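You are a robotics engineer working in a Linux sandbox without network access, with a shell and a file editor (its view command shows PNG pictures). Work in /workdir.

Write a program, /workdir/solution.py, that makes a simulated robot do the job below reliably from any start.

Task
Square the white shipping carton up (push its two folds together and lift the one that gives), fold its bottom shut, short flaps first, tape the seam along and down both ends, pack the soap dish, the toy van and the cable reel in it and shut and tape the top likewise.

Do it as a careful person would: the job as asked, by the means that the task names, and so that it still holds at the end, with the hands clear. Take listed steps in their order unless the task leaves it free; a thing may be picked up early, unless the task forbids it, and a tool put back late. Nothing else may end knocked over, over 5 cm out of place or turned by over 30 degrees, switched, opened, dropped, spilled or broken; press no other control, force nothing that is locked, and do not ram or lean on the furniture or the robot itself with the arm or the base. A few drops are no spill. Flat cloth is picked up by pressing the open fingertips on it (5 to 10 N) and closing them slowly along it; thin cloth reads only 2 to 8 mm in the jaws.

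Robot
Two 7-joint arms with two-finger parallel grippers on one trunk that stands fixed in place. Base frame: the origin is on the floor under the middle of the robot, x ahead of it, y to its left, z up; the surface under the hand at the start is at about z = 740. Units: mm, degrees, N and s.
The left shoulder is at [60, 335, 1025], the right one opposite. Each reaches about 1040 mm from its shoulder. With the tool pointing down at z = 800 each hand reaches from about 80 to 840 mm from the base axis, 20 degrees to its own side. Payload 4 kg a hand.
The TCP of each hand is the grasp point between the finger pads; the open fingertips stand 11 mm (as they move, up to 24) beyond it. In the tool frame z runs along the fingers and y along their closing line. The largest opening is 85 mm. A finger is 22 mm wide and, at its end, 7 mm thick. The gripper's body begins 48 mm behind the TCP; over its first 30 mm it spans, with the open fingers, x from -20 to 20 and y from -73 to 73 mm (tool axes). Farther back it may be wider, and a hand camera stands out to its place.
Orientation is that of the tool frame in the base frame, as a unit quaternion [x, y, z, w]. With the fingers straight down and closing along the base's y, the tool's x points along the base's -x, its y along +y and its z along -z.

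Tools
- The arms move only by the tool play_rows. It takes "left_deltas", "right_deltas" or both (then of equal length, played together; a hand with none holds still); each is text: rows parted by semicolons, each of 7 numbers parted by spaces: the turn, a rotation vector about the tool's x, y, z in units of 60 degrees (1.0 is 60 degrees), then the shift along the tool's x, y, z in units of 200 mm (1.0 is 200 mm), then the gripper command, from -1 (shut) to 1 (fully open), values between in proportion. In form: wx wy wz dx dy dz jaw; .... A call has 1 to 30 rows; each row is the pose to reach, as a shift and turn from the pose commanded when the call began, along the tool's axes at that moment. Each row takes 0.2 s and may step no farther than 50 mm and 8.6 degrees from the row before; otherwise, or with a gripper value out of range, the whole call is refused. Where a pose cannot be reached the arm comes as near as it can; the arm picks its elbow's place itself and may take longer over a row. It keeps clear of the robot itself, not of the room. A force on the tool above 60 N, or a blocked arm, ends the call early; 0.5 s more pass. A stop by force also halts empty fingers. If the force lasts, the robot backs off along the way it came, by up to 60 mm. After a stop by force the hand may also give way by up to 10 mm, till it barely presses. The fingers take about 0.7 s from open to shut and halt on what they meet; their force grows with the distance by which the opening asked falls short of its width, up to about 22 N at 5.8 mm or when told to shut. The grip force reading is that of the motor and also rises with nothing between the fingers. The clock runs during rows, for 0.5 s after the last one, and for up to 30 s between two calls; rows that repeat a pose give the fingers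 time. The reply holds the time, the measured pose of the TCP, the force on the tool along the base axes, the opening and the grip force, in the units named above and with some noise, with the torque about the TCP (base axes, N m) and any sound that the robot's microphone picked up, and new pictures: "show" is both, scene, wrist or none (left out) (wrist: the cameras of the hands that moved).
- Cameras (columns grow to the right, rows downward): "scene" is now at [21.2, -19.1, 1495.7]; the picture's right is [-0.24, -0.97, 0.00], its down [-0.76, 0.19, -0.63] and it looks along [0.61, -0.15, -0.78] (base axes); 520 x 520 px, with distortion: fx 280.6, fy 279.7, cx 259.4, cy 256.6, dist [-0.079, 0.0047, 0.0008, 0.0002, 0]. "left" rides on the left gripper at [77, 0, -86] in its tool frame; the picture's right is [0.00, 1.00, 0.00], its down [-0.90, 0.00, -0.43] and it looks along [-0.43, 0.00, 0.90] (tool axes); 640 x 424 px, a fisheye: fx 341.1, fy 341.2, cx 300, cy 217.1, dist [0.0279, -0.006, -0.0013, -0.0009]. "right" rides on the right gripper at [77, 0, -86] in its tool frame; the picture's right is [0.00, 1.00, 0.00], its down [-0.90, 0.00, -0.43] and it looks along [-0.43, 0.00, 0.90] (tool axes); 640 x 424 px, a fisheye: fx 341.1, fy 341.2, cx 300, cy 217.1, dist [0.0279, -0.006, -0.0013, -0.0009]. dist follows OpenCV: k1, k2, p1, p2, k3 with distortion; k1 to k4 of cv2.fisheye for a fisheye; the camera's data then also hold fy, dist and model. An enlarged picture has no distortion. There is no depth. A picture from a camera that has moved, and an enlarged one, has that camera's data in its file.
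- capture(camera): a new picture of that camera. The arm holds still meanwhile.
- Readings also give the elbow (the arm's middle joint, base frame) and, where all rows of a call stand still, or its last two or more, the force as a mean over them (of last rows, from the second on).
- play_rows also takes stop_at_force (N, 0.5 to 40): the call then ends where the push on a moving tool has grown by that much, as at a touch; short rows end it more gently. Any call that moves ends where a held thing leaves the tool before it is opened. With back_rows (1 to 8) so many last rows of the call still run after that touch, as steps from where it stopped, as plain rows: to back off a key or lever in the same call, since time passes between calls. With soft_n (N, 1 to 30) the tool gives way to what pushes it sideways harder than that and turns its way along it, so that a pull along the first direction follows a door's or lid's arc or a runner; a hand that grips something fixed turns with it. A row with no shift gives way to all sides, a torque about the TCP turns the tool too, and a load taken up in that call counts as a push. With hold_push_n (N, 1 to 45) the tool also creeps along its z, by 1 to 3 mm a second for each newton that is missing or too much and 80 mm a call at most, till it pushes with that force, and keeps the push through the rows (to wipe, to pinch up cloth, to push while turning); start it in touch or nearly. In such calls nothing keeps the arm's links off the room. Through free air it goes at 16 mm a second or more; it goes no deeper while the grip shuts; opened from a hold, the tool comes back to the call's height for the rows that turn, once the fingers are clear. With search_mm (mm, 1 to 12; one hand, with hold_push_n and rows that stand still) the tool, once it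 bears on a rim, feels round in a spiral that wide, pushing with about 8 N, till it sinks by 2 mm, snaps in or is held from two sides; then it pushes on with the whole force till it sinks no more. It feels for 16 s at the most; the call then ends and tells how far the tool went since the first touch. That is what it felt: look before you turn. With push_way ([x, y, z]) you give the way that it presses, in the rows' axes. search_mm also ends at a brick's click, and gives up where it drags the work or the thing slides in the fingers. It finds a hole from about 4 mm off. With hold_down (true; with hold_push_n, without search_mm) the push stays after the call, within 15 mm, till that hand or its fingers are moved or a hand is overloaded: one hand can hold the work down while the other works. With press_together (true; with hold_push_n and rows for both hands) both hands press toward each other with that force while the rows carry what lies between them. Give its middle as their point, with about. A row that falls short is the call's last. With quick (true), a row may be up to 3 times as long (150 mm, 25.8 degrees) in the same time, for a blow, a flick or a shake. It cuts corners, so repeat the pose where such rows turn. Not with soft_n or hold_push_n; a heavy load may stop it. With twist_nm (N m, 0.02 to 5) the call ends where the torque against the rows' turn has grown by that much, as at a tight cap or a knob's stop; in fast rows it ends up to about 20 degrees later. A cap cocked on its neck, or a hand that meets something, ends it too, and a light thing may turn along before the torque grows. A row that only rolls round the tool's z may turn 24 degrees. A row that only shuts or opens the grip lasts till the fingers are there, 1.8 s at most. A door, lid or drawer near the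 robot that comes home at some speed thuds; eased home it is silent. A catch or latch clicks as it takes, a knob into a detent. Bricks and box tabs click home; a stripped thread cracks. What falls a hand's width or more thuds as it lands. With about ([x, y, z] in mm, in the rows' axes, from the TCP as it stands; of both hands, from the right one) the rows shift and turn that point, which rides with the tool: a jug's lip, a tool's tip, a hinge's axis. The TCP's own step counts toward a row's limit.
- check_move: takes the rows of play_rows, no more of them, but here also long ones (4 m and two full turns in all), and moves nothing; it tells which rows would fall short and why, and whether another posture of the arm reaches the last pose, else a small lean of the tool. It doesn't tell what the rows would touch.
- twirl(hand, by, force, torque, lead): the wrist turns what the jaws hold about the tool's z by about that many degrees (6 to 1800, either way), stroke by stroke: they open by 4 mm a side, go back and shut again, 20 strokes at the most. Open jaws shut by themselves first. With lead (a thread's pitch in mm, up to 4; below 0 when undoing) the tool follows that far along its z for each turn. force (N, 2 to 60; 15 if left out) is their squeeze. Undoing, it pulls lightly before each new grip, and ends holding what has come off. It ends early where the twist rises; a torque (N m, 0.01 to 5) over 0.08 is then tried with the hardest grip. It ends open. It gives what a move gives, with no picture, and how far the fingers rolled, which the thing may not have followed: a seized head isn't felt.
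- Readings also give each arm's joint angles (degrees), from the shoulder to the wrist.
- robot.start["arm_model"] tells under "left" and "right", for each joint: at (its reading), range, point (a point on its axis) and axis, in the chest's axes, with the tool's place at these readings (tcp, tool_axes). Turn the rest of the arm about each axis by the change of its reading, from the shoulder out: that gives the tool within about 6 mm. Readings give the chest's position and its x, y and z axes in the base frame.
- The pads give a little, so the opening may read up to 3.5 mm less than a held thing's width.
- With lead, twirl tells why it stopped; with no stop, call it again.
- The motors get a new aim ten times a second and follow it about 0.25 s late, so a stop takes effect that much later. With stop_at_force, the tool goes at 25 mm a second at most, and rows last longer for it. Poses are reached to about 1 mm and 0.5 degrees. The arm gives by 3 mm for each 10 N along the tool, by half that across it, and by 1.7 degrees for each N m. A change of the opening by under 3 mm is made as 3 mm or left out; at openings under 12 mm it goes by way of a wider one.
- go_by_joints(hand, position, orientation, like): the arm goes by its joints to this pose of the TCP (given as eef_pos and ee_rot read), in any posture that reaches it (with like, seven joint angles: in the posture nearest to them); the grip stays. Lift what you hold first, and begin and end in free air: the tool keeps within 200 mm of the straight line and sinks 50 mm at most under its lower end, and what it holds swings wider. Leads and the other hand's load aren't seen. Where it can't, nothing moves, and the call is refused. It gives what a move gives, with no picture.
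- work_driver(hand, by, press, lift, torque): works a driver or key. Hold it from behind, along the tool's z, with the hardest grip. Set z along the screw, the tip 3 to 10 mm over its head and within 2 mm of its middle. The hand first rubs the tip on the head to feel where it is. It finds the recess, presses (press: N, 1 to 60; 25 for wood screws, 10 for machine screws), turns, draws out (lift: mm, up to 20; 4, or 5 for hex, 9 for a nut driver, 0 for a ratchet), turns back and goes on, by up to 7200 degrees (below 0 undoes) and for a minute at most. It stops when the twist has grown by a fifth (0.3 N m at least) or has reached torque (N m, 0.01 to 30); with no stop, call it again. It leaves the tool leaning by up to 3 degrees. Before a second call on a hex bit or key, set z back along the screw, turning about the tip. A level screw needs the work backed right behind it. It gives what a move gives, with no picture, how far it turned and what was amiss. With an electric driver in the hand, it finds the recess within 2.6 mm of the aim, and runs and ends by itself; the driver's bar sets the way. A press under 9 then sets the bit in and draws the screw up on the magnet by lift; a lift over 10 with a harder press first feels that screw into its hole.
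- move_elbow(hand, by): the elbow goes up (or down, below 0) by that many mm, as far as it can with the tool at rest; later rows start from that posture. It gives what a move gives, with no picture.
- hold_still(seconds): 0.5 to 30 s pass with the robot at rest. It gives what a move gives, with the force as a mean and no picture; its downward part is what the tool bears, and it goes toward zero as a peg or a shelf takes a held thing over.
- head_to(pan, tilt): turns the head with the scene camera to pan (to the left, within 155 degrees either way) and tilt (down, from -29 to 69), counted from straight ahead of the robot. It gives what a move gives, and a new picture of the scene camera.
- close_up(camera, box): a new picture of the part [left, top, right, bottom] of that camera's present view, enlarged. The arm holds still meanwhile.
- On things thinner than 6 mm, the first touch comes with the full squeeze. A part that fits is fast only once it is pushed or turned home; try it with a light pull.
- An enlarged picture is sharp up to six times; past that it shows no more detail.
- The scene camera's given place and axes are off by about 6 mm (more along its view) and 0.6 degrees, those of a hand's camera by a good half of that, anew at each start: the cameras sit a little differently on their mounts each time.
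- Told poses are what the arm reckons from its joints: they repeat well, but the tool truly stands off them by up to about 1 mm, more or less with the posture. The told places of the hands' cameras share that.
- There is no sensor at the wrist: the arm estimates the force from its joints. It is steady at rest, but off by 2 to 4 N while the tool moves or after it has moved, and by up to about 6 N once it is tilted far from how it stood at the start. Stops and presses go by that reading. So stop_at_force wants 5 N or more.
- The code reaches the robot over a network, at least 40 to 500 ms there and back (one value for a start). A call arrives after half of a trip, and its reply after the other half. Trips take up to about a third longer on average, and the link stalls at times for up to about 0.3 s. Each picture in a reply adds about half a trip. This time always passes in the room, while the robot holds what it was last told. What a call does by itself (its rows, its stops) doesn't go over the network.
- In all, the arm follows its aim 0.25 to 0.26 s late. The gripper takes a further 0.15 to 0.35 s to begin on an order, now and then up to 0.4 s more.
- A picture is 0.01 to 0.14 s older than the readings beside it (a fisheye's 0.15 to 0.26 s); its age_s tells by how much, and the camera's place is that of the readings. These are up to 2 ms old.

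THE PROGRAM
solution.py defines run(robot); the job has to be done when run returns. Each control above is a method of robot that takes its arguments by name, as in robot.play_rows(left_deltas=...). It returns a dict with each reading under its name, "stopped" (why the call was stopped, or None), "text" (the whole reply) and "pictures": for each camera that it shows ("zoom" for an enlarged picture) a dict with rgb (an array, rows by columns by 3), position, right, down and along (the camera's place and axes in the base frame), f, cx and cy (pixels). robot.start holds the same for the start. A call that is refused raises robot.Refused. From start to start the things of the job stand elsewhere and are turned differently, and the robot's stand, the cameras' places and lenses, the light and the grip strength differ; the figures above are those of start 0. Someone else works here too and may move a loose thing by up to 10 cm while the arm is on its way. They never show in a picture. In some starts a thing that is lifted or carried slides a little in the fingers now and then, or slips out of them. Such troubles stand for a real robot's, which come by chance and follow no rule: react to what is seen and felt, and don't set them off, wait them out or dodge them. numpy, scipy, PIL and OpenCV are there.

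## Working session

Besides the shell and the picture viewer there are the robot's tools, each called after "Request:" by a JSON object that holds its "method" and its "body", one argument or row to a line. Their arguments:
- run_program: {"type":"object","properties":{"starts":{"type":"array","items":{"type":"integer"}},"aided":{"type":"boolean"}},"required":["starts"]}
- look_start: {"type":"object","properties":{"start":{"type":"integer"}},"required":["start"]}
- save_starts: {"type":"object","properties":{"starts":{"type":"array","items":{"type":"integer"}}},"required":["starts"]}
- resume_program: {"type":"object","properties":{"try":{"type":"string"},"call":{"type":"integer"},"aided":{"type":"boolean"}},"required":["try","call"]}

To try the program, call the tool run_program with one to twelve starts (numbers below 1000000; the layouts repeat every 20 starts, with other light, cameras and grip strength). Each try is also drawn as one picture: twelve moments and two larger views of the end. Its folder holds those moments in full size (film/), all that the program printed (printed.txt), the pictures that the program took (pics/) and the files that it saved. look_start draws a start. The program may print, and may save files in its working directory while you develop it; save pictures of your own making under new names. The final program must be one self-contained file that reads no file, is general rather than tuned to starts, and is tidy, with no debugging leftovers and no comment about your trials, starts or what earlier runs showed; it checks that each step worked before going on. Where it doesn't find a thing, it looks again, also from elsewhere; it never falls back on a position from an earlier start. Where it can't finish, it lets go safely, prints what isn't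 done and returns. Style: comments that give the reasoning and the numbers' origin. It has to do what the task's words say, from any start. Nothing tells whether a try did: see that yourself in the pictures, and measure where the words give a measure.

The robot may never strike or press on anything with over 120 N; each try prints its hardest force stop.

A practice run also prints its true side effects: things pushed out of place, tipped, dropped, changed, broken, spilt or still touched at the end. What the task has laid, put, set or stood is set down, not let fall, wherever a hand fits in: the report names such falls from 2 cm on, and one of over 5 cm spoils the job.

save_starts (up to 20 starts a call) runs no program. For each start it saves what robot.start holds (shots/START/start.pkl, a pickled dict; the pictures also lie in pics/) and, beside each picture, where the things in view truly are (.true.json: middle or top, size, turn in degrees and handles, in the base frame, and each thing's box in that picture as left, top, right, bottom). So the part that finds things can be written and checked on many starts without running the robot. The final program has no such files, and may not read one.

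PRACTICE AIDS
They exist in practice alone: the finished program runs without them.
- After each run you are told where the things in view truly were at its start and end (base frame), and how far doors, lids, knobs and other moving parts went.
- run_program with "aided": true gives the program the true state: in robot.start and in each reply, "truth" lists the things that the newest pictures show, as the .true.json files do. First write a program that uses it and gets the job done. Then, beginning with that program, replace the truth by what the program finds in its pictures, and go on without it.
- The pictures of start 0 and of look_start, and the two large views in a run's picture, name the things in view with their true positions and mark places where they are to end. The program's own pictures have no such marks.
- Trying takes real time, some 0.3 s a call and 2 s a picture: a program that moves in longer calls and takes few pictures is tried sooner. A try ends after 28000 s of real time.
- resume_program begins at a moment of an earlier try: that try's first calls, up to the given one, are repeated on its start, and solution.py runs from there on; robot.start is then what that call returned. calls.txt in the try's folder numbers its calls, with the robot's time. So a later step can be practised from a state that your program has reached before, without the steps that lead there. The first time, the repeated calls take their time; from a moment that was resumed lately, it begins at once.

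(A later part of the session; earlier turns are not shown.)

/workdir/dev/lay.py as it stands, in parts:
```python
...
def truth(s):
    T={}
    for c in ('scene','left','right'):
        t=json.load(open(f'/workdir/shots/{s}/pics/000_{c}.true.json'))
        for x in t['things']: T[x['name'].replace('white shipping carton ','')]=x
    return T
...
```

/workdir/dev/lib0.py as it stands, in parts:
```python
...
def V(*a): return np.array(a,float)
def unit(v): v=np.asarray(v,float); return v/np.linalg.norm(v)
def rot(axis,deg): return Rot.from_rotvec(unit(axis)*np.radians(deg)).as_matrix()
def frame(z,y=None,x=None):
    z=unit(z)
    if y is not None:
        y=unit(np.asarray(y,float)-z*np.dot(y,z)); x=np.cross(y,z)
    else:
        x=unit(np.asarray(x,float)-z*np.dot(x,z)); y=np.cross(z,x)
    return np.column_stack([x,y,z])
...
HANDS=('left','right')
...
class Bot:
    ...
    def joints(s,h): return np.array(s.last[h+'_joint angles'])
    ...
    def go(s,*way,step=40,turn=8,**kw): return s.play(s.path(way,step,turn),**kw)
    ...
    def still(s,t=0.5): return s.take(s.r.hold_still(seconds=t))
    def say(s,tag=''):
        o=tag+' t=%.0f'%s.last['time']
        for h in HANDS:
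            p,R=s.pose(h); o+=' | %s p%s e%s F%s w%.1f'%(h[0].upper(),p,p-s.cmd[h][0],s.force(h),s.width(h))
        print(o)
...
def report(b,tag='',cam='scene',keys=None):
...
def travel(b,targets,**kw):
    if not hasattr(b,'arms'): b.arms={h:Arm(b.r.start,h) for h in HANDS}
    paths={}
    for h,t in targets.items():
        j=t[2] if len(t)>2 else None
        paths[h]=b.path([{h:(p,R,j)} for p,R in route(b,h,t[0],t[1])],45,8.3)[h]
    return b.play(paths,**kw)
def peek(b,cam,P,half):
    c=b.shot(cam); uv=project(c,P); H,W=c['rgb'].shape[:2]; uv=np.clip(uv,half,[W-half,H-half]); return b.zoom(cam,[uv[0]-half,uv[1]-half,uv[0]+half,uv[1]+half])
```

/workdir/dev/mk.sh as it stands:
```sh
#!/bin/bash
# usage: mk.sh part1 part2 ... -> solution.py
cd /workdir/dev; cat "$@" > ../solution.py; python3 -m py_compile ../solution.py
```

```bash
cd /workdir/dev
cat > e4.py <<'E'
def cs(d): return np.cos(np.radians(d)),np.sin(np.radians(d))
def tipz(w): return 24-57+np.sqrt(57**2-max(w/2-6.3,0)**2)
def main(b):
    t=b.truth['inside']; Rc=rot(Z,t['yaw']+90); a,u=Rc[:,0],Rc[:,1]
    o=V(*t['top'])+a*45; o[2]=740
    def P(aa,uu,z): return o+a*aa+u*uu+Z*z
    def L(c,tilt): R=frame(rot(a,-tilt)@-Z,x=u); return (c-R@V(-11,0,24),R,0)
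    def Rr(c,tilt): R=frame(rot(a,tilt)@-Z,x=-u); return (c-R@V(-11,0,24),R,0)
    travel(b,{'left':L(P(0,110,150),9),'right':Rr(P(0,-250,150),20)})
    b.go({'left':L(P(0,110,15),9),'right':Rr(P(0,-250,20),20)},{'left':L(P(0,110,3.6),9),'right':Rr(P(0,-250,8),20),'step':3})
    def at(th,s,tl,sh=0,dn=0,tr=20):
        c,sn=cs(th); f=P(0,-100-140*c,3.3+140*sn); l=P(0,100,max(3.6,22*cs(tl)[1]+.3)); e=unit(P(0,100,3.3)-f)
        return {'left':L(l-u*(s+sh),tl),'right':Rr(f+e*s-u*sh-Z*dn,tr)}
    b.go(at(2,0,9),at(2,20,9),at(4,21,9),at(8,21,9),step=3); b.say('8')
    b.go(at(14,14,9),at(22,8,9),at(30,5,9),step=5); b.say('30')
    b.go(*[at(th,3,9+(th-30)*.2,(th-30)*70/60) for th in range(35,91,5)],step=8); b.say('90')
    b.go(at(90,2,21,70,3),step=2); b.say('press')
    def top(th,dz,w=50,tilt=15):
        c,sn=cs(th); R=frame(rot(a,-tilt)@-Z,x=u); return {'left':(P(0,-170+45-140*c,1.5+140*sn+1.5+dz)-R@V(11,0,tipz(w)),R,w)}
    b.go({'left':L(P(0,55,12),21)},{'left':L(P(0,75,180),21)},top(90,35),top(90,8)); b.say('left over'); report(b,'',keys=['wall'])
    b.go(top(90,-4),step=2); b.say('left on')
    b.go({'right':at(90,-60,21,70,0)['right']},step=15); b.say('right off'); report(b,'',keys=['wall'])
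    for th1,th2 in ((93,120),(123,143)):
        b.go(*[top(th,np.interp(th,[100,125],[-4,-1])) for th in np.linspace(th1,th2,8)],step=8); b.say(str(th2)); report(b,'',keys=['wall'])
    peek(b,'scene',P(0,-70,80),60)
    b.go(*[top(th,np.interp(th,[90,120],[4,0])) for th in np.linspace(140,90,14)],step=8); b.say('90'); report(b,'',keys=['wall'])
    b.go(top(90,60)); b.say('off'); report(b,'',keys=['wall'])
E
./mk.sh lib0.py e4.py
```

```text
(no output)
```

Request:
{"method": "run_program", "body": {
  "starts": [0],
  "aided": true
}}

```text
start 0: the program ran to its end; ended at 41 s after 20 calls; force stops 0; side effects: order box back is still touched; picture: runs/022_start0/film.png
truly, at the start (base frame, mm): soap dish middle [538.0, -370.0, 760.0], turned -170.0 degrees; white shipping carton inside top [429.0, 131.0, 813.0], turned -89.0 degrees; toy van middle [523.0, -286.0, 767.0], turned -170.0 degrees; cable reel middle [510.0, -212.0, 764.0], turned -170.0 degrees; white shipping carton left wall middle [473.0, 162.0, 748.0], turned to 2.0 degrees (shut 90.0, open 0.0); white shipping carton left bottom flap middle [390.0, 160.0, 748.0], turned to 0.0 degrees (shut 90.0, open 0.0); white shipping carton front bottom flap middle [387.0, 130.0, 742.0], turned to 0.0 degrees (shut 90.0, open 0.0); white shipping carton left top flap middle [555.0, 164.0, 748.0], turned to 0.0 degrees (shut 90.0, open 0.0); white shipping carton front top flap middle [560.0, 134.0, 742.0], turned to 0.0 degrees (shut 90.0, open 0.0); white shipping carton back wall middle [476.0, -8.0, 751.0], turned to 178.0 degrees (shut 90.0, open 0.0); white shipping carton back bottom flap middle [390.0, -10.0, 751.0], turned to 0.0 degrees (shut 90.0, open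 0.0); white shipping carton back top flap middle [563.0, -6.0, 751.0], turned to 0.0 degrees (shut 90.0, open 0.0); blue tape gun middle [515.0, 356.0, 769.0], turned 11.0 degrees; picking board middle [523.0, -286.0, 744.0], turned -170.0 degrees
truly, at the end (base frame, mm): white shipping carton middle [478.0, 62.0, 742.0], turned -88.0 degrees; soap dish middle [538.0, -370.0, 760.0], turned -170.0 degrees; white shipping carton inside top [433.0, 61.0, 813.0], turned -88.0 degrees; toy van middle [523.0, -286.0, 767.0], turned -170.0 degrees; cable reel middle [510.0, -212.0, 764.0], turned -170.0 degrees; white shipping carton back wall middle [475.0, 160.0, 846.0], turned to 45.8 degrees (shut 90.0, open 0.0); white shipping carton back bottom flap middle [389.0, 157.0, 846.0], turned to 0.0 degrees (shut 90.0, open 0.0); white shipping carton back top flap middle [562.0, 162.0, 846.0], turned to 0.0 degrees (shut 90.0, open 0.0); white shipping carton right wall middle [479.0, 10.0, 795.0], turned to 134.2 degrees (shut 90.0, open 0.0); white shipping carton left wall middle [474.0, 212.0, 792.0], turned to 134.2 degrees (shut 90.0, open 0.0); white shipping carton right bottom flap middle [397.0, 7.0, 795.0], turned to -0.0 degrees (shut 90.0, open 0.0); white shipping carton right top flap middle [562.0, 12.0, 795.0], turned to -0.0 degrees (shut 90.0, open 0.0); white shipping carton front bottom flap middle [392.0, 60.0, 742.0], turned to 0.0 degrees (shut 90.0, open 0.0); white shipping carton front top flap middle [564.0, 64.0, 742.0], turned to 0.0 degrees (shut 90.0, open 0.0); white shipping carton left bottom flap middle [392.0, 210.0, 792.0], turned to 0.0 degrees (shut 90.0, open 0.0); white shipping carton left top flap middle [556.0, 214.0, 792.0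], turned to 0.0 degrees (shut 90.0, open 0.0)
truly, parts that move: white shipping carton left wall turns from 90 (shut) to 0 (open) degrees: 2 at the start, 2 to 135 on the way, 134.2 at the end; white shipping carton left bottom flap turns from 90 (shut) to 0 (open) degrees: 0 at the start, 0 to 0 on the way, 0 at the end; white shipping carton front bottom flap turns from 90 (shut) to 0 (open) degrees: 0 at the start, 0 to 0 on the way, 0 at the end; white shipping carton left top flap turns from 90 (shut) to 0 (open) degrees: 0 at the start, 0 to 0 on the way, 0 at the end; white shipping carton front top flap turns from 90 (shut) to 0 (open) degrees: 0 at the start, 0 to 0 on the way, 0 at the end; white shipping carton back wall turns from 90 (shut) to 0 (open) degrees: 178 at the start, 45 to 178 on the way, 45.8 at the end; white shipping carton back bottom flap turns from 90 (shut) to 0 (open) degrees: 0 at the start, 0 to 0 on the way, 0 at the end; white shipping carton back top flap turns from 90 (shut) to 0 (open) degrees: 0 at the start, 0 to 0 on the way, 0 at the end
8 t=15 | L p[474.3 245.6 766.3] e[ 1.9 20.2  0.6] F[-2.2 29.4  2.4] w0.0 | R p[ 482.1 -124.8  779.6] e[  4.  -20.4  -0.8] F[  0.1 -30.6   2.7] w0.0
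30 t=18 | L p[473.2 246.9 765.7] e[ 1.1  5.5 -0. ] F[0.  7.2 0.4] w0.0 | R p[ 479.5 -108.4  831.5] e[ 1.4 -5.3  0.5] F[ 0.2 -8.1  0.5] w0.0
90 t=22 | L p[474.3 182.5 766.5] e[ 1.1  4.9 -0.1] F[ 0.4  7.1 -0.9] w0.0 | R p[479.2 -58.2 902.9] e[ 2.  -3.9  2.5] F[-0.5 -6.5  6.3] w0.0
press t=23 | L p[474.3 182.5 766.4] e[ 1.1  3.9 -0.2] F[0.3 6.1 0.6] w0.0 | R p[479.2 -58.  902.7] e[ 1.9 -2.9  4.8] F[-1.3 -6.1  9.9] w0.0
left over t=26 | L p[476.1   1.6 914.2] e[-0.2  0.   0.2] F[-0.3 -1.4 -0.4] w50.4 | R p[479.  -55.  902.8] e[1.7 0.1 4.9] F[-0.3 -1.7  8.7] w0.0
: bawa=89.1 riwa=90.9 lewa=90.9  white  [476.0, 62.0, 742.0] yaw -88.0 tilt 0 inside [432.0, 61.0, 813.0] yaw -88.0 tilt None
left on t=29 | L p[474.7   1.  910.6] e[-1.6 -0.6  8.6] F[-4.7  0.8 15.7] w44.4 | R p[479.  -55.7 902.7] e[ 1.7 -0.6  4.8] F[-0.2 -3.3  9.8] w0.0
right off t=30 | L p[476.5   0.1 909.5] e[ 0.2 -1.5  7.5] F[-1.6 -1.3 11.6] w51.1 | R p[ 478.2 -106.9  937. ] e[ 0.1 -1.   0.5] F[-0.6  0.3 -0.2] w0.0
: bawa=89.8 riwa=90.2 lewa=90.2  white  [476.0, 62.0, 742.0] yaw -88.0 tilt 0 inside [432.0, 61.0, 813.0] yaw -88.0 tilt None
120 t=34 | L p[475.2  72.9 889. ] e[0.2 1.3 3.4] F[0.  1.8 6.1] w50.4 | R p[ 477.9 -106.1  936.6] e[-0.2 -0.2  0.1] F[-0.6  0.2 -0.2] w0.0
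: bawa=58.3 riwa=121.7 lewa=121.7  white  [476.0, 62.0, 742.0] yaw -88.0 tilt 0 inside [432.0, 61.0, 813.0] yaw -88.0 tilt None
143 t=37 | L p[476.3 104.7 867.6] e[ 2.  -8.7 18.4] F[ -2.7 -12.4  32.8] w52.8 | R p[ 477.6 -106.4  936.8] e[-0.5 -0.5  0.3] F[-0.7  0.3 -0.4] w0.0
: bawa=45.0 riwa=135.0 lewa=135.0  white  [479.0, 68.0, 742.0] yaw -88.0 tilt 0 inside [434.0, 67.0, 813.0] yaw -88.0 tilt None
   TEXT: stopped in row 6 (left hand): the held thing left the tool; the commanded pose is now the measured one
ABORT stopped in row 6 (left hand): the held thing left the tool; the commanded pose is now the measured one
 t=40 | L p[474.4  96.9 870. ] e[0. 0. 0.] F[ 1.9 -1.7  1.4] w50.4 | R p[ 478.  -106.1  936.6] e[-0.1 -0.2  0.1] F[-0.3  0.2  0. ] w0.0
[ 24.1  30.6   5.7 103.4 -25.   43.8 -92.2] [  7.   25.6 -11.9  99.6 -18.4  50.7 -95.6]
abort: bawa=45.7 babofl=0.0 batofl=0.0 riwa=134.3 lewa=134.3 ribofl=-0.0 ritofl=-0.0 frbofl=0.0 frtofl=0.0 lebofl=0.0 letofl=0.0  white  [478.0, 62.0, 742.0] yaw -88.0 tilt 0 inside [433.0, 61.0, 813.0] yaw -88.0 tilt None
```

```bash
cd /workdir/dev
cat ../runs/022_start0/calls.txt | tr '\n' ';'
cat > e5.py <<'E'
def cs(d): return np.cos(np.radians(d)),np.sin(np.radians(d))
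def tipz(w): return 24-57+np.sqrt(57**2-max(w/2-6.3,0)**2)
def main(b):
    Rc=rot(Z,1); a,u=Rc[:,0],Rc[:,1]
    o=V(474,131.8,740)
    def P(aa,uu,z): return o+a*aa+u*uu+Z*z
    def top(th,dz,w=50,tilt=15):
        c,sn=cs(th); R=frame(rot(a,-tilt)@-Z,x=u); return {'left':(P(0,-170+45-140*c,6.5+140*sn+dz)-R@V(11,0,tipz(w)),R,w)}
    b.jaw['left']=50
    def go(*w,**k):
        try: b.go(*w,**k)
        except Abort as e: print('  ..',e); b.go(w[-1],step=8)
    for dwell in (0.5,20):
        go(*[top(th,-2) for th in np.linspace(123,135,4)],step=8); b.still(dwell); b.say('135'); report(b,'',keys=['wall'])
        go(*[top(th,np.interp(th,[90,120],[3,-1])) for th in np.linspace(133,110,6)],step=8)
        go(*[top(th,np.interp(th,[90,120],[3,-1])) for th in np.linspace(105,90,4)],top(90,20),step=8); b.say('90'); report(b,'',keys=['wall'])
        if dwell<1:
            go(top(82,-5),step=3); go(*[top(th,-5) for th in np.linspace(85,120,8)],step=8)
E
./mk.sh lib0.py e5.py
```

```text
1 6.7 s play_rows;2 8.5 s play_rows;3 10.7 s play_rows;4 14.8 s play_rows;5 17.7 s play_rows;6 21.7 s play_rows;7 22.8 s play_rows;8 26.2 s play_rows;9 26.3 s capture;10 28.9 s play_rows;11 30.5 s play_rows;12 30.7 s capture;13 34.4 s play_rows;14 34.5 s capture;15 37.4 s play_rows;16 37.5 s capture;17 37.8 s capture;18 38.0 s close_up;19 40.2 s play_rows;20 40.4 s capture;
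```

Request:
{"method": "resume_program", "body": {
  "try": "022_start0",
  "call": 14,
  "aided": true
}}

```text
start 0: the program ran to its end; ended at 80 s after 14 calls; force stops 0; side effects: none; picture: runs/023_start0/film.png
truly, at the start (base frame, mm): soap dish middle [538.0, -370.0, 760.0], turned -170.0 degrees; white shipping carton inside top [429.0, 131.0, 813.0], turned -89.0 degrees; toy van middle [523.0, -286.0, 767.0], turned -170.0 degrees; cable reel middle [510.0, -212.0, 764.0], turned -170.0 degrees; white shipping carton left wall middle [473.0, 162.0, 748.0], turned to 2.0 degrees (shut 90.0, open 0.0); white shipping carton left bottom flap middle [390.0, 160.0, 748.0], turned to 0.0 degrees (shut 90.0, open 0.0); white shipping carton front bottom flap middle [387.0, 130.0, 742.0], turned to 0.0 degrees (shut 90.0, open 0.0); white shipping carton left top flap middle [555.0, 164.0, 748.0], turned to 0.0 degrees (shut 90.0, open 0.0); white shipping carton front top flap middle [560.0, 134.0, 742.0], turned to 0.0 degrees (shut 90.0, open 0.0); white shipping carton back wall middle [476.0, -8.0, 751.0], turned to 178.0 degrees (shut 90.0, open 0.0); white shipping carton back bottom flap middle [390.0, -10.0, 751.0], turned to 0.0 degrees (shut 90.0, open 0.0); white shipping carton back top flap middle [563.0, -6.0, 751.0], turned to 0.0 degrees (shut 90.0, open 0.0); blue tape gun middle [515.0, 356.0, 769.0], turned 11.0 degrees; picking board middle [523.0, -286.0, 744.0], turned -170.0 degrees
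truly, at the end (base frame, mm): white shipping carton middle [479.0, 45.0, 742.0], turned -88.0 degrees; soap dish middle [538.0, -370.0, 760.0], turned -170.0 degrees; white shipping carton inside top [434.0, 44.0, 813.0], turned -88.0 degrees; toy van middle [523.0, -286.0, 767.0], turned -170.0 degrees; cable reel middle [510.0, -212.0, 764.0], turned -170.0 degrees; white shipping carton back wall middle [479.0, 51.0, 885.0], turned to 87.6 degrees (shut 90.0, open 0.0); white shipping carton back bottom flap middle [393.0, 49.0, 885.0], turned to 0.0 degrees (shut 90.0, open 0.0); white shipping carton back top flap middle [565.0, 54.0, 885.0], turned to 0.0 degrees (shut 90.0, open 0.0); white shipping carton right wall middle [482.0, -54.0, 814.0], turned to 92.4 degrees (shut 90.0, open 0.0); white shipping carton right bottom flap middle [399.0, -56.0, 814.0], turned to 0.0 degrees (shut 90.0, open 0.0); white shipping carton right top flap middle [564.0, -51.0, 814.0], turned to 0.0 degrees (shut 90.0, open 0.0); white shipping carton left wall middle [476.0, 150.0, 814.0], turned to 92.4 degrees (shut 90.0, open 0.0); white shipping carton left bottom flap middle [394.0, 148.0, 814.0], turned to -0.0 degrees (shut 90.0, open 0.0); white shipping carton left top flap middle [559.0, 152.0, 814.0], turned to -0.0 degrees (shut 90.0, open 0.0); white shipping carton front bottom flap middle [393.0, 43.0, 742.0], turned to 0.0 degrees (shut 90.0, open 0.0); white shipping carton front top flap middle [565.0, 48.0, 742.0], turned to 0.0 degrees (shut 90.0, open 0.0)
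truly, parts that move: white shipping carton left wall turns from 90 (shut) to 0 (open) degrees: 2 at the start, 2 to 135 on the way, 92.4 at the end; white shipping carton left bottom flap turns from 90 (shut) to 0 (open) degrees: 0 at the start, 0 to 0 on the way, -0 at the end; white shipping carton front bottom flap turns from 90 (shut) to 0 (open) degrees: 0 at the start, 0 to 0 on the way, 0 at the end; white shipping carton left top flap turns from 90 (shut) to 0 (open) degrees: 0 at the start, 0 to 0 on the way, -0 at the end; white shipping carton front top flap turns from 90 (shut) to 0 (open) degrees: 0 at the start, 0 to 0 on the way, 0 at the end; white shipping carton back wall turns from 90 (shut) to 0 (open) degrees: 178 at the start, 45 to 178 on the way, 87.6 at the end; white shipping carton back bottom flap turns from 90 (shut) to 0 (open) degrees: 0 at the start, 0 to 0 on the way, 0 at the end; white shipping carton back top flap turns from 90 (shut) to 0 (open) degrees: 0 at the start, 0 to 0 on the way, 0 at the end
135 t=38 | L p[475.   97.6 868.5] e[ 0.5 -3.   2. ] F[-0.1 -3.2 10.7] w50.4 | R p[ 478.2 -106.3  936.7] e[ 0.  -0.1  0. ] F[-0.5  0.3 -0.1] w0.0
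: bawa=45.0 riwa=135.0 lewa=135.0  white  [477.0, 61.0, 742.0] yaw -88.0 tilt 0 inside [433.0, 60.0, 813.0] yaw -88.0 tilt None
90 t=44 | L p[476.2   0.1 926.5] e[-0.1 -1.5 -3. ] F[-0.7 -0.9 -0.2] w50.0 | R p[ 478.3 -106.2  936.7] e[0.1 0.  0. ] F[-0.6  0.3 -0.4] w0.0
: bawa=94.7 lewa=85.3  white  [476.0, 58.0, 742.0] yaw -89.0 tilt 0 inside [431.0, 57.0, 813.0] yaw -89.0 tilt None
135 t=74 | L p[475.4  98.3 868.4] e[ 0.9 -2.3  1.9] F[-2.6 -3.3  9. ] w50.4 | R p[ 478.2 -106.3  936.7] e[ 0.  -0.1  0. ] F[-1.1  0.1  0.7] w0.0
: bawa=45.0 riwa=135.0 lewa=135.0  white  [480.0, 49.0, 742.0] yaw -88.0 tilt 0 inside [435.0, 47.0, 813.0] yaw -88.0 tilt None
90 t=80 | L p[476.1   0.7 927. ] e[-0.2 -0.9 -2.5] F[ 0.4 -0.8 -0.3] w49.7 | R p[ 478.3 -106.2  936.6] e[ 0.1  0.  -0.1] F[-0.8 -0.1  0.6] w0.0
: bawa=87.6 riwa=92.4 lewa=92.4  white  [479.0, 45.0, 742.0] yaw -88.0 tilt 0 inside [434.0, 44.0, 813.0] yaw -88.0 tilt None
```

```bash
cd /workdir/dev
tail -3 ../runs/023_start0/calls.txt
cat > e6.py <<'E'
def cs(d): return np.cos(np.radians(d)),np.sin(np.radians(d))
def tipz(w): return 24-57+np.sqrt(57**2-max(w/2-6.3,0)**2)
def go(b,*w,**k):
    try: return b.go(*w,**k)
    except Abort as e:
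        if 'held thing' not in str(e): raise
        print('  ..',e); return b.go(w[-1],step=8)
def clamp(C,u,roll,gap,pitch=40,w=40):
    """both hands on the end walls round point C"""
    up=rot(u,roll)@Z; c,s=cs(pitch); out={}
    for h,sg in (('left',1),('right',-1)):
        R=frame(-sg*u*c-up*s,x=up); out[h]=(C+sg*u*(103.5+gap)-R@V(11,0,tipz(w)),R,w)
    return out
def main(b):
    u=rot(Z,2)@Y; C=V(479,48,740+73)
    travel(b,clamp(C+Z*140,u,-25,40)); print(b.joints('left'),b.joints('right'))
    go(b,clamp(C,u,-25,25),clamp(C,u,-25,6)); b.say('near'); report(b,'',keys=['wall'])
    for g in (0,-3,-6):
        go(b,clamp(C,u,-25,g),step=3); b.say('gap %d'%g)
    go(b,clamp(C+Z*85,u,-25,-6),step=20); b.say('up'); report(b,'',keys=['wall'])
    go(b,*[clamp(C+Z*85,u,r,-6) for r in np.linspace(-25,65,16)[1:]]); b.say('turned'); report(b,''); print(b.joints('left'),b.joints('right'))
    go(b,clamp(C+Z*58,u,65,-6),step=10); b.say('low')
    for z in (54,52,50,48): go(b,clamp(C+Z*z,u,65,-6),step=2); b.say('z %d'%z)
    report(b,'')
    go(b,clamp(C+Z*50,u,65,8),step=3); go(b,clamp(C+Z*80,u,65,50)); report(b,'off')
E
./mk.sh lib0.py e6.py
```

```text
26 76.9 s play_rows
27 79.7 s play_rows
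28 79.9 s capture
```

Request:
{"method": "resume_program", "body": {
  "try": "023_start0",
  "call": 28,
  "aided": true
}}

```text
start 0: the program ran to its end; ended at 105 s after 19 calls; force stops 0; side effects: none; picture: runs/024_start0/film.png
truly, at the start (base frame, mm): soap dish middle [538.0, -370.0, 760.0], turned -170.0 degrees; white shipping carton inside top [429.0, 131.0, 813.0], turned -89.0 degrees; toy van middle [523.0, -286.0, 767.0], turned -170.0 degrees; cable reel middle [510.0, -212.0, 764.0], turned -170.0 degrees; white shipping carton left wall middle [473.0, 162.0, 748.0], turned to 2.0 degrees (shut 90.0, open 0.0); white shipping carton left bottom flap middle [390.0, 160.0, 748.0], turned to 0.0 degrees (shut 90.0, open 0.0); white shipping carton front bottom flap middle [387.0, 130.0, 742.0], turned to 0.0 degrees (shut 90.0, open 0.0); white shipping carton left top flap middle [555.0, 164.0, 748.0], turned to 0.0 degrees (shut 90.0, open 0.0); white shipping carton front top flap middle [560.0, 134.0, 742.0], turned to 0.0 degrees (shut 90.0, open 0.0); white shipping carton back wall middle [476.0, -8.0, 751.0], turned to 178.0 degrees (shut 90.0, open 0.0); white shipping carton back bottom flap middle [390.0, -10.0, 751.0], turned to 0.0 degrees (shut 90.0, open 0.0); white shipping carton back top flap middle [563.0, -6.0, 751.0], turned to 0.0 degrees (shut 90.0, open 0.0); blue tape gun middle [515.0, 356.0, 769.0], turned 11.0 degrees; picking board middle [523.0, -286.0, 744.0], turned -170.0 degrees
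truly, at the end (base frame, mm): white shipping carton middle [407.0, 45.0, 861.0], turned -88.0 degrees; soap dish middle [538.0, -370.0, 760.0], turned -170.0 degrees; white shipping carton inside top [479.0, 48.0, 906.0], turned -88.0 degrees; toy van middle [523.0, -286.0, 767.0], turned -170.0 degrees; cable reel middle [510.0, -212.0, 764.0], turned -170.0 degrees; white shipping carton left wall middle [476.0, 150.0, 861.0], turned to 89.9 degrees (shut 90.0, open 0.0); white shipping carton right wall middle [482.0, -54.0, 861.0], turned to 89.9 degrees (shut 90.0, open 0.0); white shipping carton left bottom flap middle [476.0, 150.0, 944.0], turned to -0.0 degrees (shut 90.0, open 0.0); white shipping carton right bottom flap middle [482.0, -54.0, 944.0], turned to 0.0 degrees (shut 90.0, open 0.0); white shipping carton right top flap middle [482.0, -54.0, 779.0], turned to 0.0 degrees (shut 90.0, open 0.0); white shipping carton back wall middle [551.0, 50.0, 861.0], turned to 90.1 degrees (shut 90.0, open 0.0); white shipping carton back bottom flap middle [551.0, 50.0, 948.0], turned to 0.0 degrees (shut 90.0, open 0.0); blue tape gun middle [515.0, 356.0, 769.0], turned 11.0 degrees; white shipping carton front bottom flap middle [407.0, 45.0, 948.0], turned to 0.0 degrees (shut 90.0, open 0.0); picking board middle [523.0, -286.0, 744.0], turned -170.0 degrees; white shipping carton back top flap middle [551.0, 50.0, 775.0], turned to 0.0 degrees (shut 90.0, open 0.0)
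truly, parts that move: white shipping carton left wall turns from 90 (shut) to 0 (open) degrees: 2 at the start, 2 to 90.1 on the way, 89.9 at the end; white shipping carton left bottom flap turns from 90 (shut) to 0 (open) degrees: 0 at the start, 0 to 0 on the way, -0 at the end; white shipping carton front bottom flap turns from 90 (shut) to 0 (open) degrees: 0 at the start, 0 to 0 on the way, 0 at the end; white shipping carton left top flap turns from 90 (shut) to 0 (open) degrees: 0 at the start, 0 to 0 on the way, -0 at the end; white shipping carton front top flap turns from 90 (shut) to 0 (open) degrees: 0 at the start, 0 to 0.2 on the way, 0.2 at the end; white shipping carton back wall turns from 90 (shut) to 0 (open) degrees: 178 at the start, 45 to 178 on the way, 90.1 at the end; white shipping carton back bottom flap turns from 90 (shut) to 0 (open) degrees: 0 at the start, 0 to 0 on the way, 0 at the end; white shipping carton back top flap turns from 90 (shut) to 0 (open) degrees: 0 at the start, 0 to 0 on the way, 0 at the end
0.3 -0.2] F[-0.4 -1.5  0.7] w39.5 | R p[480.5 -86.8 818.1] e[-0.7 -1.1 -0.3] F[-0.1  0.4 -0.8] w39.9
: riwa=92.4 bawa=87.6  white  [479.0, 45.0, 742.0] yaw -88.0 tilt 0 inside [434.0, 44.0, 813.0] yaw -88.0 tilt None
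gap 0 t=90 | L p[472.5 175.5 818.5] e[ 0.5 -0.   0.1] F[-1.4 -1.4  1.1] w39.5 | R p[480.6 -80.4 818.5] e[-0.4 -0.7  0.1] F[0.2 0.2 0.7] w39.9
gap -3 t=90 | L p[472.8 175.2 818.6] e[0.7 2.7 0.2] F[-0.9  4.2  1.7] w39.5 | R p[481.3 -80.  818.7] e[ 0.5 -3.3  0.3] F[ 0.8 -5.5  0.6] w39.9
gap -6 t=91 | L p[474.  175.  818.7] e[1.7 5.5 0.3] F[-0.4  8.7  1.9] w39.9 | R p[481.6 -80.  818.8] e[ 0.9 -6.3  0.4] F[-0.6 -9.9  1.2] w39.9
up t=93 | L p[474.8 175.3 903.1] e[ 2.5  5.8 -0.3] F[-0.7  9.9  2.1] w39.9 | R p[482.2 -79.5 902.5] e[ 1.5 -5.8 -0.9] F[ 0.8 -9.9  0.1] w39.9
: riwa=91.6 bawa=88.4  white  [481.0, 46.0, 826.0] yaw -89.0 tilt 0 inside [437.0, 45.0, 898.0] yaw -89.0 tilt None
turned t=97 | L p[481.  175.4 899.8] e[ 0.9  5.6 -0.7] F[-0.9  6.4  3.7] w39.9 | R p[489.6 -79.  900. ] e[ 1.  -5.6 -0.5] F[ 0.7 -9.2 -1.3] w40.2
: riwa=90.0 lewa=90.0 lebofl=-0.0 ribofl=0.0 ritofl=0.0 letofl=-0.0 bawa=90.0 babofl=0.0 batofl=0.0 frbofl=0.0 frtofl=0.0  white  [408.0, 45.0, 897.0] yaw -88.0 tilt 90 inside [480.0, 48.0, 942.0] yaw -88.0 tilt None
[-26.6  71.6 -40.2  69.9 -20.1  92.3  56.9] [-21.4  81.7 -62.5  64.4  -4.3  86.4  39.7]
low t=98 | L p[481.  175.4 872.9] e[ 0.9  5.6 -0.6] F[-1.   6.2  2.1] w39.9 | R p[489.9 -79.  873.1] e[ 1.3 -5.6 -0.4] F[ 1.1 -9.2 -1.4] w40.2
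z 54 t=99 | L p[480.6 175.6 868.5] e[ 0.5  5.8 -1. ] F[-0.8  6.8  2.2] w39.9 | R p[489.7 -79.  869.1] e[ 1.1 -5.6 -0.4] F[  1.2 -10.7  -0.4] w40.2
z 52 t=100 | L p[480.9 175.4 866.8] e[ 0.8  5.6 -0.7] F[-1.2  7.5  2.9] w39.9 | R p[489.4 -79.1 866.8] e[ 0.8 -5.7 -0.7] F[  1.2 -10.9  -1.2] w40.2
z 50 t=101 | L p[481.4 175.5 864.8] e[ 1.3  5.7 -0.7] F[-0.4  7.3  3.2] w39.9 | R p[490.  -79.2 864.7] e[ 1.4 -5.8 -0.8] F[  1.9 -11.   -1.8] w40.2
z 48 t=102 | L p[481.  175.  864.3] e[0.9 5.2 0.8] F[-0.1  7.2  5. ] w39.9 | R p[490.  -79.5 863.8] e[ 1.4 -6.1  0.3] F[  1.2 -11.5  -0.6] w40.2
: riwa=89.9 lewa=90.0 lebofl=-0.0 ribofl=0.0 ritofl=0.0 letofl=-0.0 bawa=90.1 babofl=0.0 batofl=0.0 frbofl=0.0 frtofl=0.2  white  [409.0, 45.0, 861.0] yaw -88.0 tilt 90 inside [480.0, 47.0, 906.0] yaw -88.0 tilt None
off: lewa=89.9 riwa=89.9 lebofl=-0.0 ribofl=0.0 letofl=-0.0 ritofl=0.0 bawa=90.1 babofl=0.0 frbofl=0.0  white  [407.0, 45.0, 861.0] yaw -88.0 tilt 90 inside [479.0, 48.0, 906.0] yaw -88.0 tilt None
```

```bash
cd /workdir/dev
tail -1 ../runs/024_start0/calls.txt
sed -n '1,14p' e6.py > lib1.py
cat >> lib1.py <<'E'
def flap(C,out,half,hz,al,r,tilt,gap=0,along=0):
    """closed fingertip on the outer face of the flap on side `out` at angle al"""
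    c,s=cs(al); d=-out*s+Z*c; n=out*c+Z*s
    ct,st=cs(tilt); R=frame(-Z*ct-out*st,x=out)
    tip=C+out*half+Z*hz+d*r+n*(1.5+gap+11*abs(n@R[:,0]))+np.cross(Z,out)*along
    return (tip-R@V(0,0,24),R,0)
E
cat > e7.py <<'E'
def main(b):
    u=rot(Z,2)@Y; C=V(479,48,861)
    def both(al,gap=0,r=50):
        t=np.interp(al,[60,120],[15,2]); return {'left':flap(C,u,102,47.5,al,r,t,gap),'right':flap(C,-u,102,47.5,al,r,t,gap)}
    b.go({h:(b.cmd[h][0]+Z*70,) for h in HANDS})
    travel(b,both(0,40)); b.go(both(0,5)); b.say('at')
    for top,dw in ((90,0.5),(120,0.5),(135,0.5),(135,10)):
        go(b,*[both(al) for al in np.arange(0 if top==90 else 30,top+1,7.5)]); b.still(dw); b.say(str(top)); report(b,'',keys=['bottom','left wall'])
        go(b,*[both(al) for al in np.arange(top,29,-7.5)],both(30,5)); report(b,'rel',keys=['bottom','left wall'])
E
./mk.sh lib0.py lib1.py e7.py
```

```text
47 105.0 s captureSorry: IndentationError: expected an indented block after function definition on line 196 (solution.py, line 197)
```

```bash
cd /workdir/dev; python3 - <<'E'
s=open('e6.py').read(); s=s[:s.index('def main')]
l=open('lib1.py').read(); l=l[l.index('def flap'):]
open('lib1.py','w').write(s+l)
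E
./mk.sh lib0.py lib1.py e7.py
```

```text
(no output)
```

Request:
{"method": "resume_program", "body": {
  "try": "024_start0",
  "call": 47,
  "aided": true
}}

```text
start 0: the program ran to its end; ended at 157 s after 23 calls; force stops 0; side effects: none; picture: runs/025_start0/film.png
truly, at the start (base frame, mm): soap dish middle [538.0, -370.0, 760.0], turned -170.0 degrees; white shipping carton inside top [429.0, 131.0, 813.0], turned -89.0 degrees; toy van middle [523.0, -286.0, 767.0], turned -170.0 degrees; cable reel middle [510.0, -212.0, 764.0], turned -170.0 degrees; white shipping carton left wall middle [473.0, 162.0, 748.0], turned to 2.0 degrees (shut 90.0, open 0.0); white shipping carton left bottom flap middle [390.0, 160.0, 748.0], turned to 0.0 degrees (shut 90.0, open 0.0); white shipping carton front bottom flap middle [387.0, 130.0, 742.0], turned to 0.0 degrees (shut 90.0, open 0.0); white shipping carton left top flap middle [555.0, 164.0, 748.0], turned to 0.0 degrees (shut 90.0, open 0.0); white shipping carton front top flap middle [560.0, 134.0, 742.0], turned to 0.0 degrees (shut 90.0, open 0.0); white shipping carton back wall middle [476.0, -8.0, 751.0], turned to 178.0 degrees (shut 90.0, open 0.0); white shipping carton back bottom flap middle [390.0, -10.0, 751.0], turned to 0.0 degrees (shut 90.0, open 0.0); white shipping carton back top flap middle [563.0, -6.0, 751.0], turned to 0.0 degrees (shut 90.0, open 0.0); blue tape gun middle [515.0, 356.0, 769.0], turned 11.0 degrees; picking board middle [523.0, -286.0, 744.0], turned -170.0 degrees
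truly, at the end (base frame, mm): white shipping carton middle [407.0, 46.0, 861.0], turned -88.0 degrees; soap dish middle [538.0, -370.0, 760.0], turned -170.0 degrees; white shipping carton inside top [479.0, 48.0, 906.0], turned -88.0 degrees; toy van middle [523.0, -286.0, 767.0], turned -170.0 degrees; cable reel middle [510.0, -212.0, 764.0], turned -170.0 degrees; white shipping carton right bottom flap middle [482.0, -20.0, 915.0], turned to 79.2 degrees (shut 90.0, open 0.0); white shipping carton left bottom flap middle [476.0, 114.0, 915.0], turned to 79.7 degrees (shut 90.0, open 0.0); white shipping carton right wall middle [483.0, -55.0, 861.0], turned to 88.8 degrees (shut 90.0, open 0.0); white shipping carton left wall middle [476.0, 149.0, 861.0], turned to 88.8 degrees (shut 90.0, open 0.0); white shipping carton back bottom flap middle [551.0, 48.0, 948.0], turned to 0.0 degrees (shut 90.0, open 0.0); white shipping carton front bottom flap middle [407.0, 46.0, 948.0], turned to 0.0 degrees (shut 90.0, open 0.0); white shipping carton back wall middle [551.0, 48.0, 861.0], turned to 91.2 degrees (shut 90.0, open 0.0); white shipping carton right top flap middle [483.0, -55.0, 779.0], turned to 0.0 degrees (shut 90.0, open 0.0); white shipping carton back top flap middle [551.0, 48.0, 775.0], turned to 0.8 degrees (shut 90.0, open 0.0); white shipping carton front top flap middle [408.0, 46.0, 775.0], turned to 0.8 degrees (shut 90.0, open 0.0); blue tape gun middle [515.0, 356.0, 769.0], turned 11.0 degrees
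truly, parts that move: white shipping carton left wall turns from 90 (shut) to 0 (open) degrees: 2 at the start, 2 to 89.9 on the way, 88.8 at the end; white shipping carton left bottom flap turns from 90 (shut) to 0 (open) degrees: 0 at the start, 0 to 132.9 on the way, 79.7 at the end; white shipping carton front bottom flap turns from 90 (shut) to 0 (open) degrees: 0 at the start, 0 to 0 on the way, 0 at the end; white shipping carton left top flap turns from 90 (shut) to 0 (open) degrees: 0 at the start, 0 to 0 on the way, 0 at the end; white shipping carton front top flap turns from 90 (shut) to 0 (open) degrees: 0 at the start, 0 to 0.8 on the way, 0.8 at the end; white shipping carton back wall turns from 90 (shut) to 0 (open) degrees: 178 at the start, 87.6 to 178 on the way, 91.2 at the end; white shipping carton back bottom flap turns from 90 (shut) to 0 (open) degrees: 0 at the start, 0 to 0 on the way, 0 at the end; white shipping carton back top flap turns from 90 (shut) to 0 (open) degrees: 0 at the start, 0 to 0.8 on the way, 0.8 at the end
at t=113 | L p[474.6 172.7 981.5] e[-0.  -0.6 -0.2] F[-0.5 -0.6  0.1] w0.0 | R p[482.2 -77.1 980.9] e[-1.2  0.2 -0.8] F[ 0.4 -1.1  0.1] w0.0
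90 t=118 | L p[477.8 103.3 937.5] e[ 0.7 -0.2  2.1] F[1.3 0.1 5.1] w0.0 | R p[480.8  -7.1 937. ] e[-0.1  0.4  1.6] F[ 0.9 -1.1  5.4] w0.0
: lebofl=85.9 ribofl=87.0 frbofl=0.0 babofl=0.0  white  [408.0, 44.0, 861.0] yaw -88.0 tilt 90 inside [480.0, 46.0, 906.0] yaw -88.0 tilt None
rel: ribofl=46.2 lebofl=45.6 frbofl=0.0 babofl=0.0  white  [408.0, 44.0, 861.0] yaw -88.0 tilt 90 inside [479.0, 47.0, 906.0] yaw -88.0 tilt None
120 t=125 | L p[477.7 103.2 915.5] e[ 0.6 -0.6  1.7] F[-0.2 -0.8  3.9] w0.0 | R p[480.3  -6.8 915.8] e[-0.6  1.   2. ] F[-0.7  0.5  4.9] w0.0
: lebofl=118.0 ribofl=115.3 frbofl=0.0 babofl=0.0  white  [408.0, 45.0, 861.0] yaw -88.0 tilt 90 inside [480.0, 47.0, 906.0] yaw -88.0 tilt None
rel: ribofl=62.8 lebofl=64.3 frbofl=0.0 babofl=0.0  white  [408.0, 45.0, 861.0] yaw -88.0 tilt 90 inside [480.0, 47.0, 906.0] yaw -88.0 tilt None
135 t=134 | L p[477.7 107.6 905.6] e[ 0.8 -1.1  1.7] F[ 0.2 -2.1  4. ] w0.0 | R p[480.5 -11.8 905.2] e[-0.6  0.9  1.3] F[-1.1  0.9  3.9] w0.0
: lebofl=132.9 ribofl=130.9 frbofl=0.0 babofl=0.0  white  [408.0, 45.0, 861.0] yaw -88.0 tilt 90 inside [480.0, 48.0, 906.0] yaw -88.0 tilt None
rel: ribofl=72.7 lebofl=74.0 babofl=0.0 frbofl=0.0  white  [408.0, 45.0, 861.0] yaw -88.0 tilt 90 inside [479.0, 48.0, 906.0] yaw -88.0 tilt None
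135 t=152 | L p[477.9 107.6 905.4] e[ 1.  -1.1  1.5] F[ 1.2 -3.   2.7] w0.0 | R p[480.3 -12.  905.1] e[-0.8  0.7  1.2] F[0.6 1.2 3.6] w0.0
: lebofl=132.6 ribofl=131.5 frbofl=0.0 babofl=0.0  white  [408.0, 46.0, 861.0] yaw -88.0 tilt 90 inside [479.0, 48.0, 906.0] yaw -88.0 tilt None
rel: ribofl=79.2 lebofl=79.7 babofl=0.0 frbofl=0.0  white  [407.0, 46.0, 861.0] yaw -88.0 tilt 90 inside [479.0, 48.0, 906.0] yaw -88.0 tilt None
```

```bash
cd /workdir
tail -1 runs/025_start0/calls.txt; sed -n '/^def main/,$p' runs/015_start0/solution.py | tail -25;  sed -n '/^def main/,$p' runs/016_start0/solution.py | tail -25; cat runs/016_start0/printed.txt | cut -c1-200
```

```text
70 156.7 s capture
def main(b):
    Rc=rot(Z,1); a,u=Rc[:,0],Rc[:,1]
    o=V(474,131,740)
    def P(aa,uu,z): return o+a*aa+u*uu+Z*z
    def L(c,tilt): R=frame(rot(a,-tilt)@-Z,x=u); return (c-R@V(-11,0,24),R,0)
    def Rr(c,tilt): R=frame(rot(a,tilt)@-Z,x=-u); return (c-R@V(-11,0,24),R,0)
    def fold(th): c,sn=np.cos(np.radians(th)),np.sin(np.radians(th)); return P(0,-100-140*c,3.3+140*sn)
    def at(th,s,tl=20):
        f=fold(th); l=P(0,100,3.6); e=unit(l-f)
        return {'right':Rr(f+e*s,tl)}
    def wall(th,r=125):
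        c,sn=np.cos(np.radians(th)),np.sin(np.radians(th)); return {'right':Rr(P(0,-100-r*c-3*sn,3.3+r*sn-3*c),35)}
    b.go(at(110,-12),*[wall(th) for th in range(95,39,-5)],step=8); report(b,'rel 117',keys=['wall'])
    b.go(*[wall(th) for th in range(40,131,5)],step=10); b.say(); report(b,'130',keys=['wall'])
    b.go(*[wall(th) for th in range(130,44,-5)],step=10); report(b,'rel',keys=['wall'])
    b.go(*[wall(th) for th in range(45,91,5)],step=10); report(b,'90',keys=['wall'])
    b.go({'left':L(P(0,100,20),62)})
    b.go(*[wall(th) for th in range(90,151,5)],step=10); b.say(); report(b,'150',keys=['wall'])
    b.go(*[wall(th) for th in range(150,49,-5)],step=10); report(b,'rel',keys=['wall'])
def main(b):
    g=b.truth['blue tape gun']; c=V(*g['centre']); Rg=rot(Z,g['yaw'])
    GP=V(-40,-17,0); GR=frame(-Z,y=Y)     # tool in gun frame
    def tool(pg,Rg): return pg+Rg@GP,Rg@GR
    p,R=tool(c,Rg)
    b.move('left',p+Z*120,R,50); b.still(1); b.say('empty')
    b.move('left',p+Z*3,step=20); b.grip('left',0,5); b.say('grip'); print(b.last['left_finger_force'])
    GP[2]=3
    b.move('left',p+Z*150,step=15); b.still(1); b.say('lifted'); print(b.moment('left')*100)
    b.shot('scene'); print(b.truth['blue tape gun'])
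    def gun(roller,psi,s=X):
        gx=s*np.cos(np.radians(psi))+Z*np.sin(np.radians(psi)); gz=np.cross(Z,s); Rg=np.column_stack([gx,np.cross(gz,gx),gz])
        return tool(roller-Rg@ROLLER,Rg)
    b.move('left',*gun(V(450,300,850),-90)); b.still(1); b.say('upright'); print(b.joints('left'),b.moment('left')*100)
    p,R=campose(V(470,60,900),V(480,300,770),-Y+Z*-1*0+X*0)
    p,R=campose(V(470,80,900),V(480,300,750),V(0,0,-1)); print(p,R)
    b.move('right',V(450,-50,1000),frame(-Z,x=-Y)) if False else None
    b.shot('scene'); print(b.truth['blue tape gun'])
empty t=4 | L p[479.  331.8 889.5] e[0.  0.1 0.5] F[-0.1 -0.9 -0.5] w50.4 | R p[ 398.2 -229.5 1135.1] e[0. 0. 0.] F[ 0.2 -0.4  0.5] w85.0
grip t=8 | L p[478.6 332.3 772.4] e[-0.4  0.6  0.4] F[ 0.2 -2.1  0. ] w22.0 | R p[ 398.2 -229.5 1135.1] e[0. 0. 0.] F[-0.5  0.6  1.5] w85.0
21.7
lifted t=12 | L p[478.7 331.7 919.2] e[-0.3  0.   0.2] F[-0.7 -0.3 -5. ] w22.0 | R p[ 398.3 -229.5 1135. ] e[ 0.1  0.  -0.1] F[-0.6  0.4  1.4] w85.0
[-6.  4. -4.]
{'name': 'blue tape gun', 'centre': [519.0, 357.0, 891.0], 'size': [307.0, 125.0, 58.0], 'yaw': 11.0, 'tilt': 38, 'foot_top_z': [773.0, 1008.0], 'handles': [[450.0, 326.0, 948.0]]}
upright t=18 | L p[ 417.1  303.5 1031.9] e[0.6 0.5 0.4] F[-0.1 -2.3 -1.9] w22.0 | R p[ 398.2 -229.5 1135. ] e[ 0.   0.  -0.1] F[-1.3  0.2 -0.5] w85.0
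[-53.1  50.1 -22.3 104.4 -48.8  94.9 148.2] [44. -3.  3.]
[475.  189.7 864.4] [[-0.  -1.   0. ]
 [-0.9  0.   0.5]
 [-0.5  0.  -0.9]]
{'name': 'blue tape gun', 'centre': [400.0, 275.0, 988.0], 'size': [307.0, 125.0, 58.0], 'yaw': -90.0, 'tilt': 128, 'foot_top_z': [849.0, 1127.0], 'handles': [[417.0, 333.0, 1061.0]]}
```

```bash
cd /workdir/dev; cat >> lib1.py <<'E'
ROLLER=V(141.5,-50.5,0)
GP=V(-52,-17,-5); GR=rot(Y,-38)@frame(-Z,y=Y)
def gun(roller,psi,s):
    c,sn=cs(psi); gx=s*c+Z*sn; gz=np.cross(Z,s); Rg=np.column_stack([gx,np.cross(gz,gx),gz])
    return roller-Rg@ROLLER+Rg@GP,Rg@GR
def dirn(beta): return rot(Z,beta)@X
E
cat > e8.py <<'E'
def main(b):
    def pinch(C,beta,gap,z=25,tilt=18):
        u=dirn(beta); c,s=cs(tilt); out={}
        for h,sg in (('left',1),('right',-1)):
            R=frame(-Z*c-sg*u*s,x=u); out[h]=(C+sg*u*(103.5+gap)+Z*z-R@V(-11*sg,0,24),R,0)
        return out
    C=V(479,47,861)
    b.go({h:(b.cmd[h][0]+Z*60,) for h in HANDS})
    travel(b,pinch(C+Z*130,92,25)); b.go(pinch(C,92,15)); b.go(pinch(C,92,-5),step=4); b.say('pinch')
    b.go(pinch(C+Z*8,92,-5),step=4); b.go(*[pinch(C+Z*8,be,-5) for be in np.linspace(92,35,11)[1:]],pinch(C-Z*1,35,-5),step=12); b.say('turned'); print(b.joints('left'),b.joints('right'))
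    b.go(pinch(C,35,10),step=5); b.go(pinch(C+Z*170,35,25)); report(b,'',keys=['bottom','left wall'])
    u=dirn(35); n=np.cross(Z,u)
    def both(al,gap=0,r=48):
        return {'left':flap(C,n,72,51.5,al,r,25,gap),'right':flap(C,-n,72,51.5,al,r,25,gap)}
    travel(b,{h:(v[0]+Z*70,v[1],0) for h,v in both(0,30).items()}); print(b.joints('left'),b.joints('right'))
    b.go(both(0,20),both(0,5))
    go(b,*[both(al) for al in np.arange(0,91,7.5)]); b.say('90'); go(b,both(90,-4),step=2); b.still(10); b.say('90+'); report(b,'',keys=['bottom','left wall'])
    peek(b,'scene',C+Z*50,60)
    go(b,*[both(al) for al in np.arange(90,29,-7.5)],both(30,30)); report(b,'rel',keys=['bottom','left wall'])
    peek(b,'scene',C+Z*50,60)
E
./mk.sh lib0.py lib1.py e8.py
```

```text
(no output)
```

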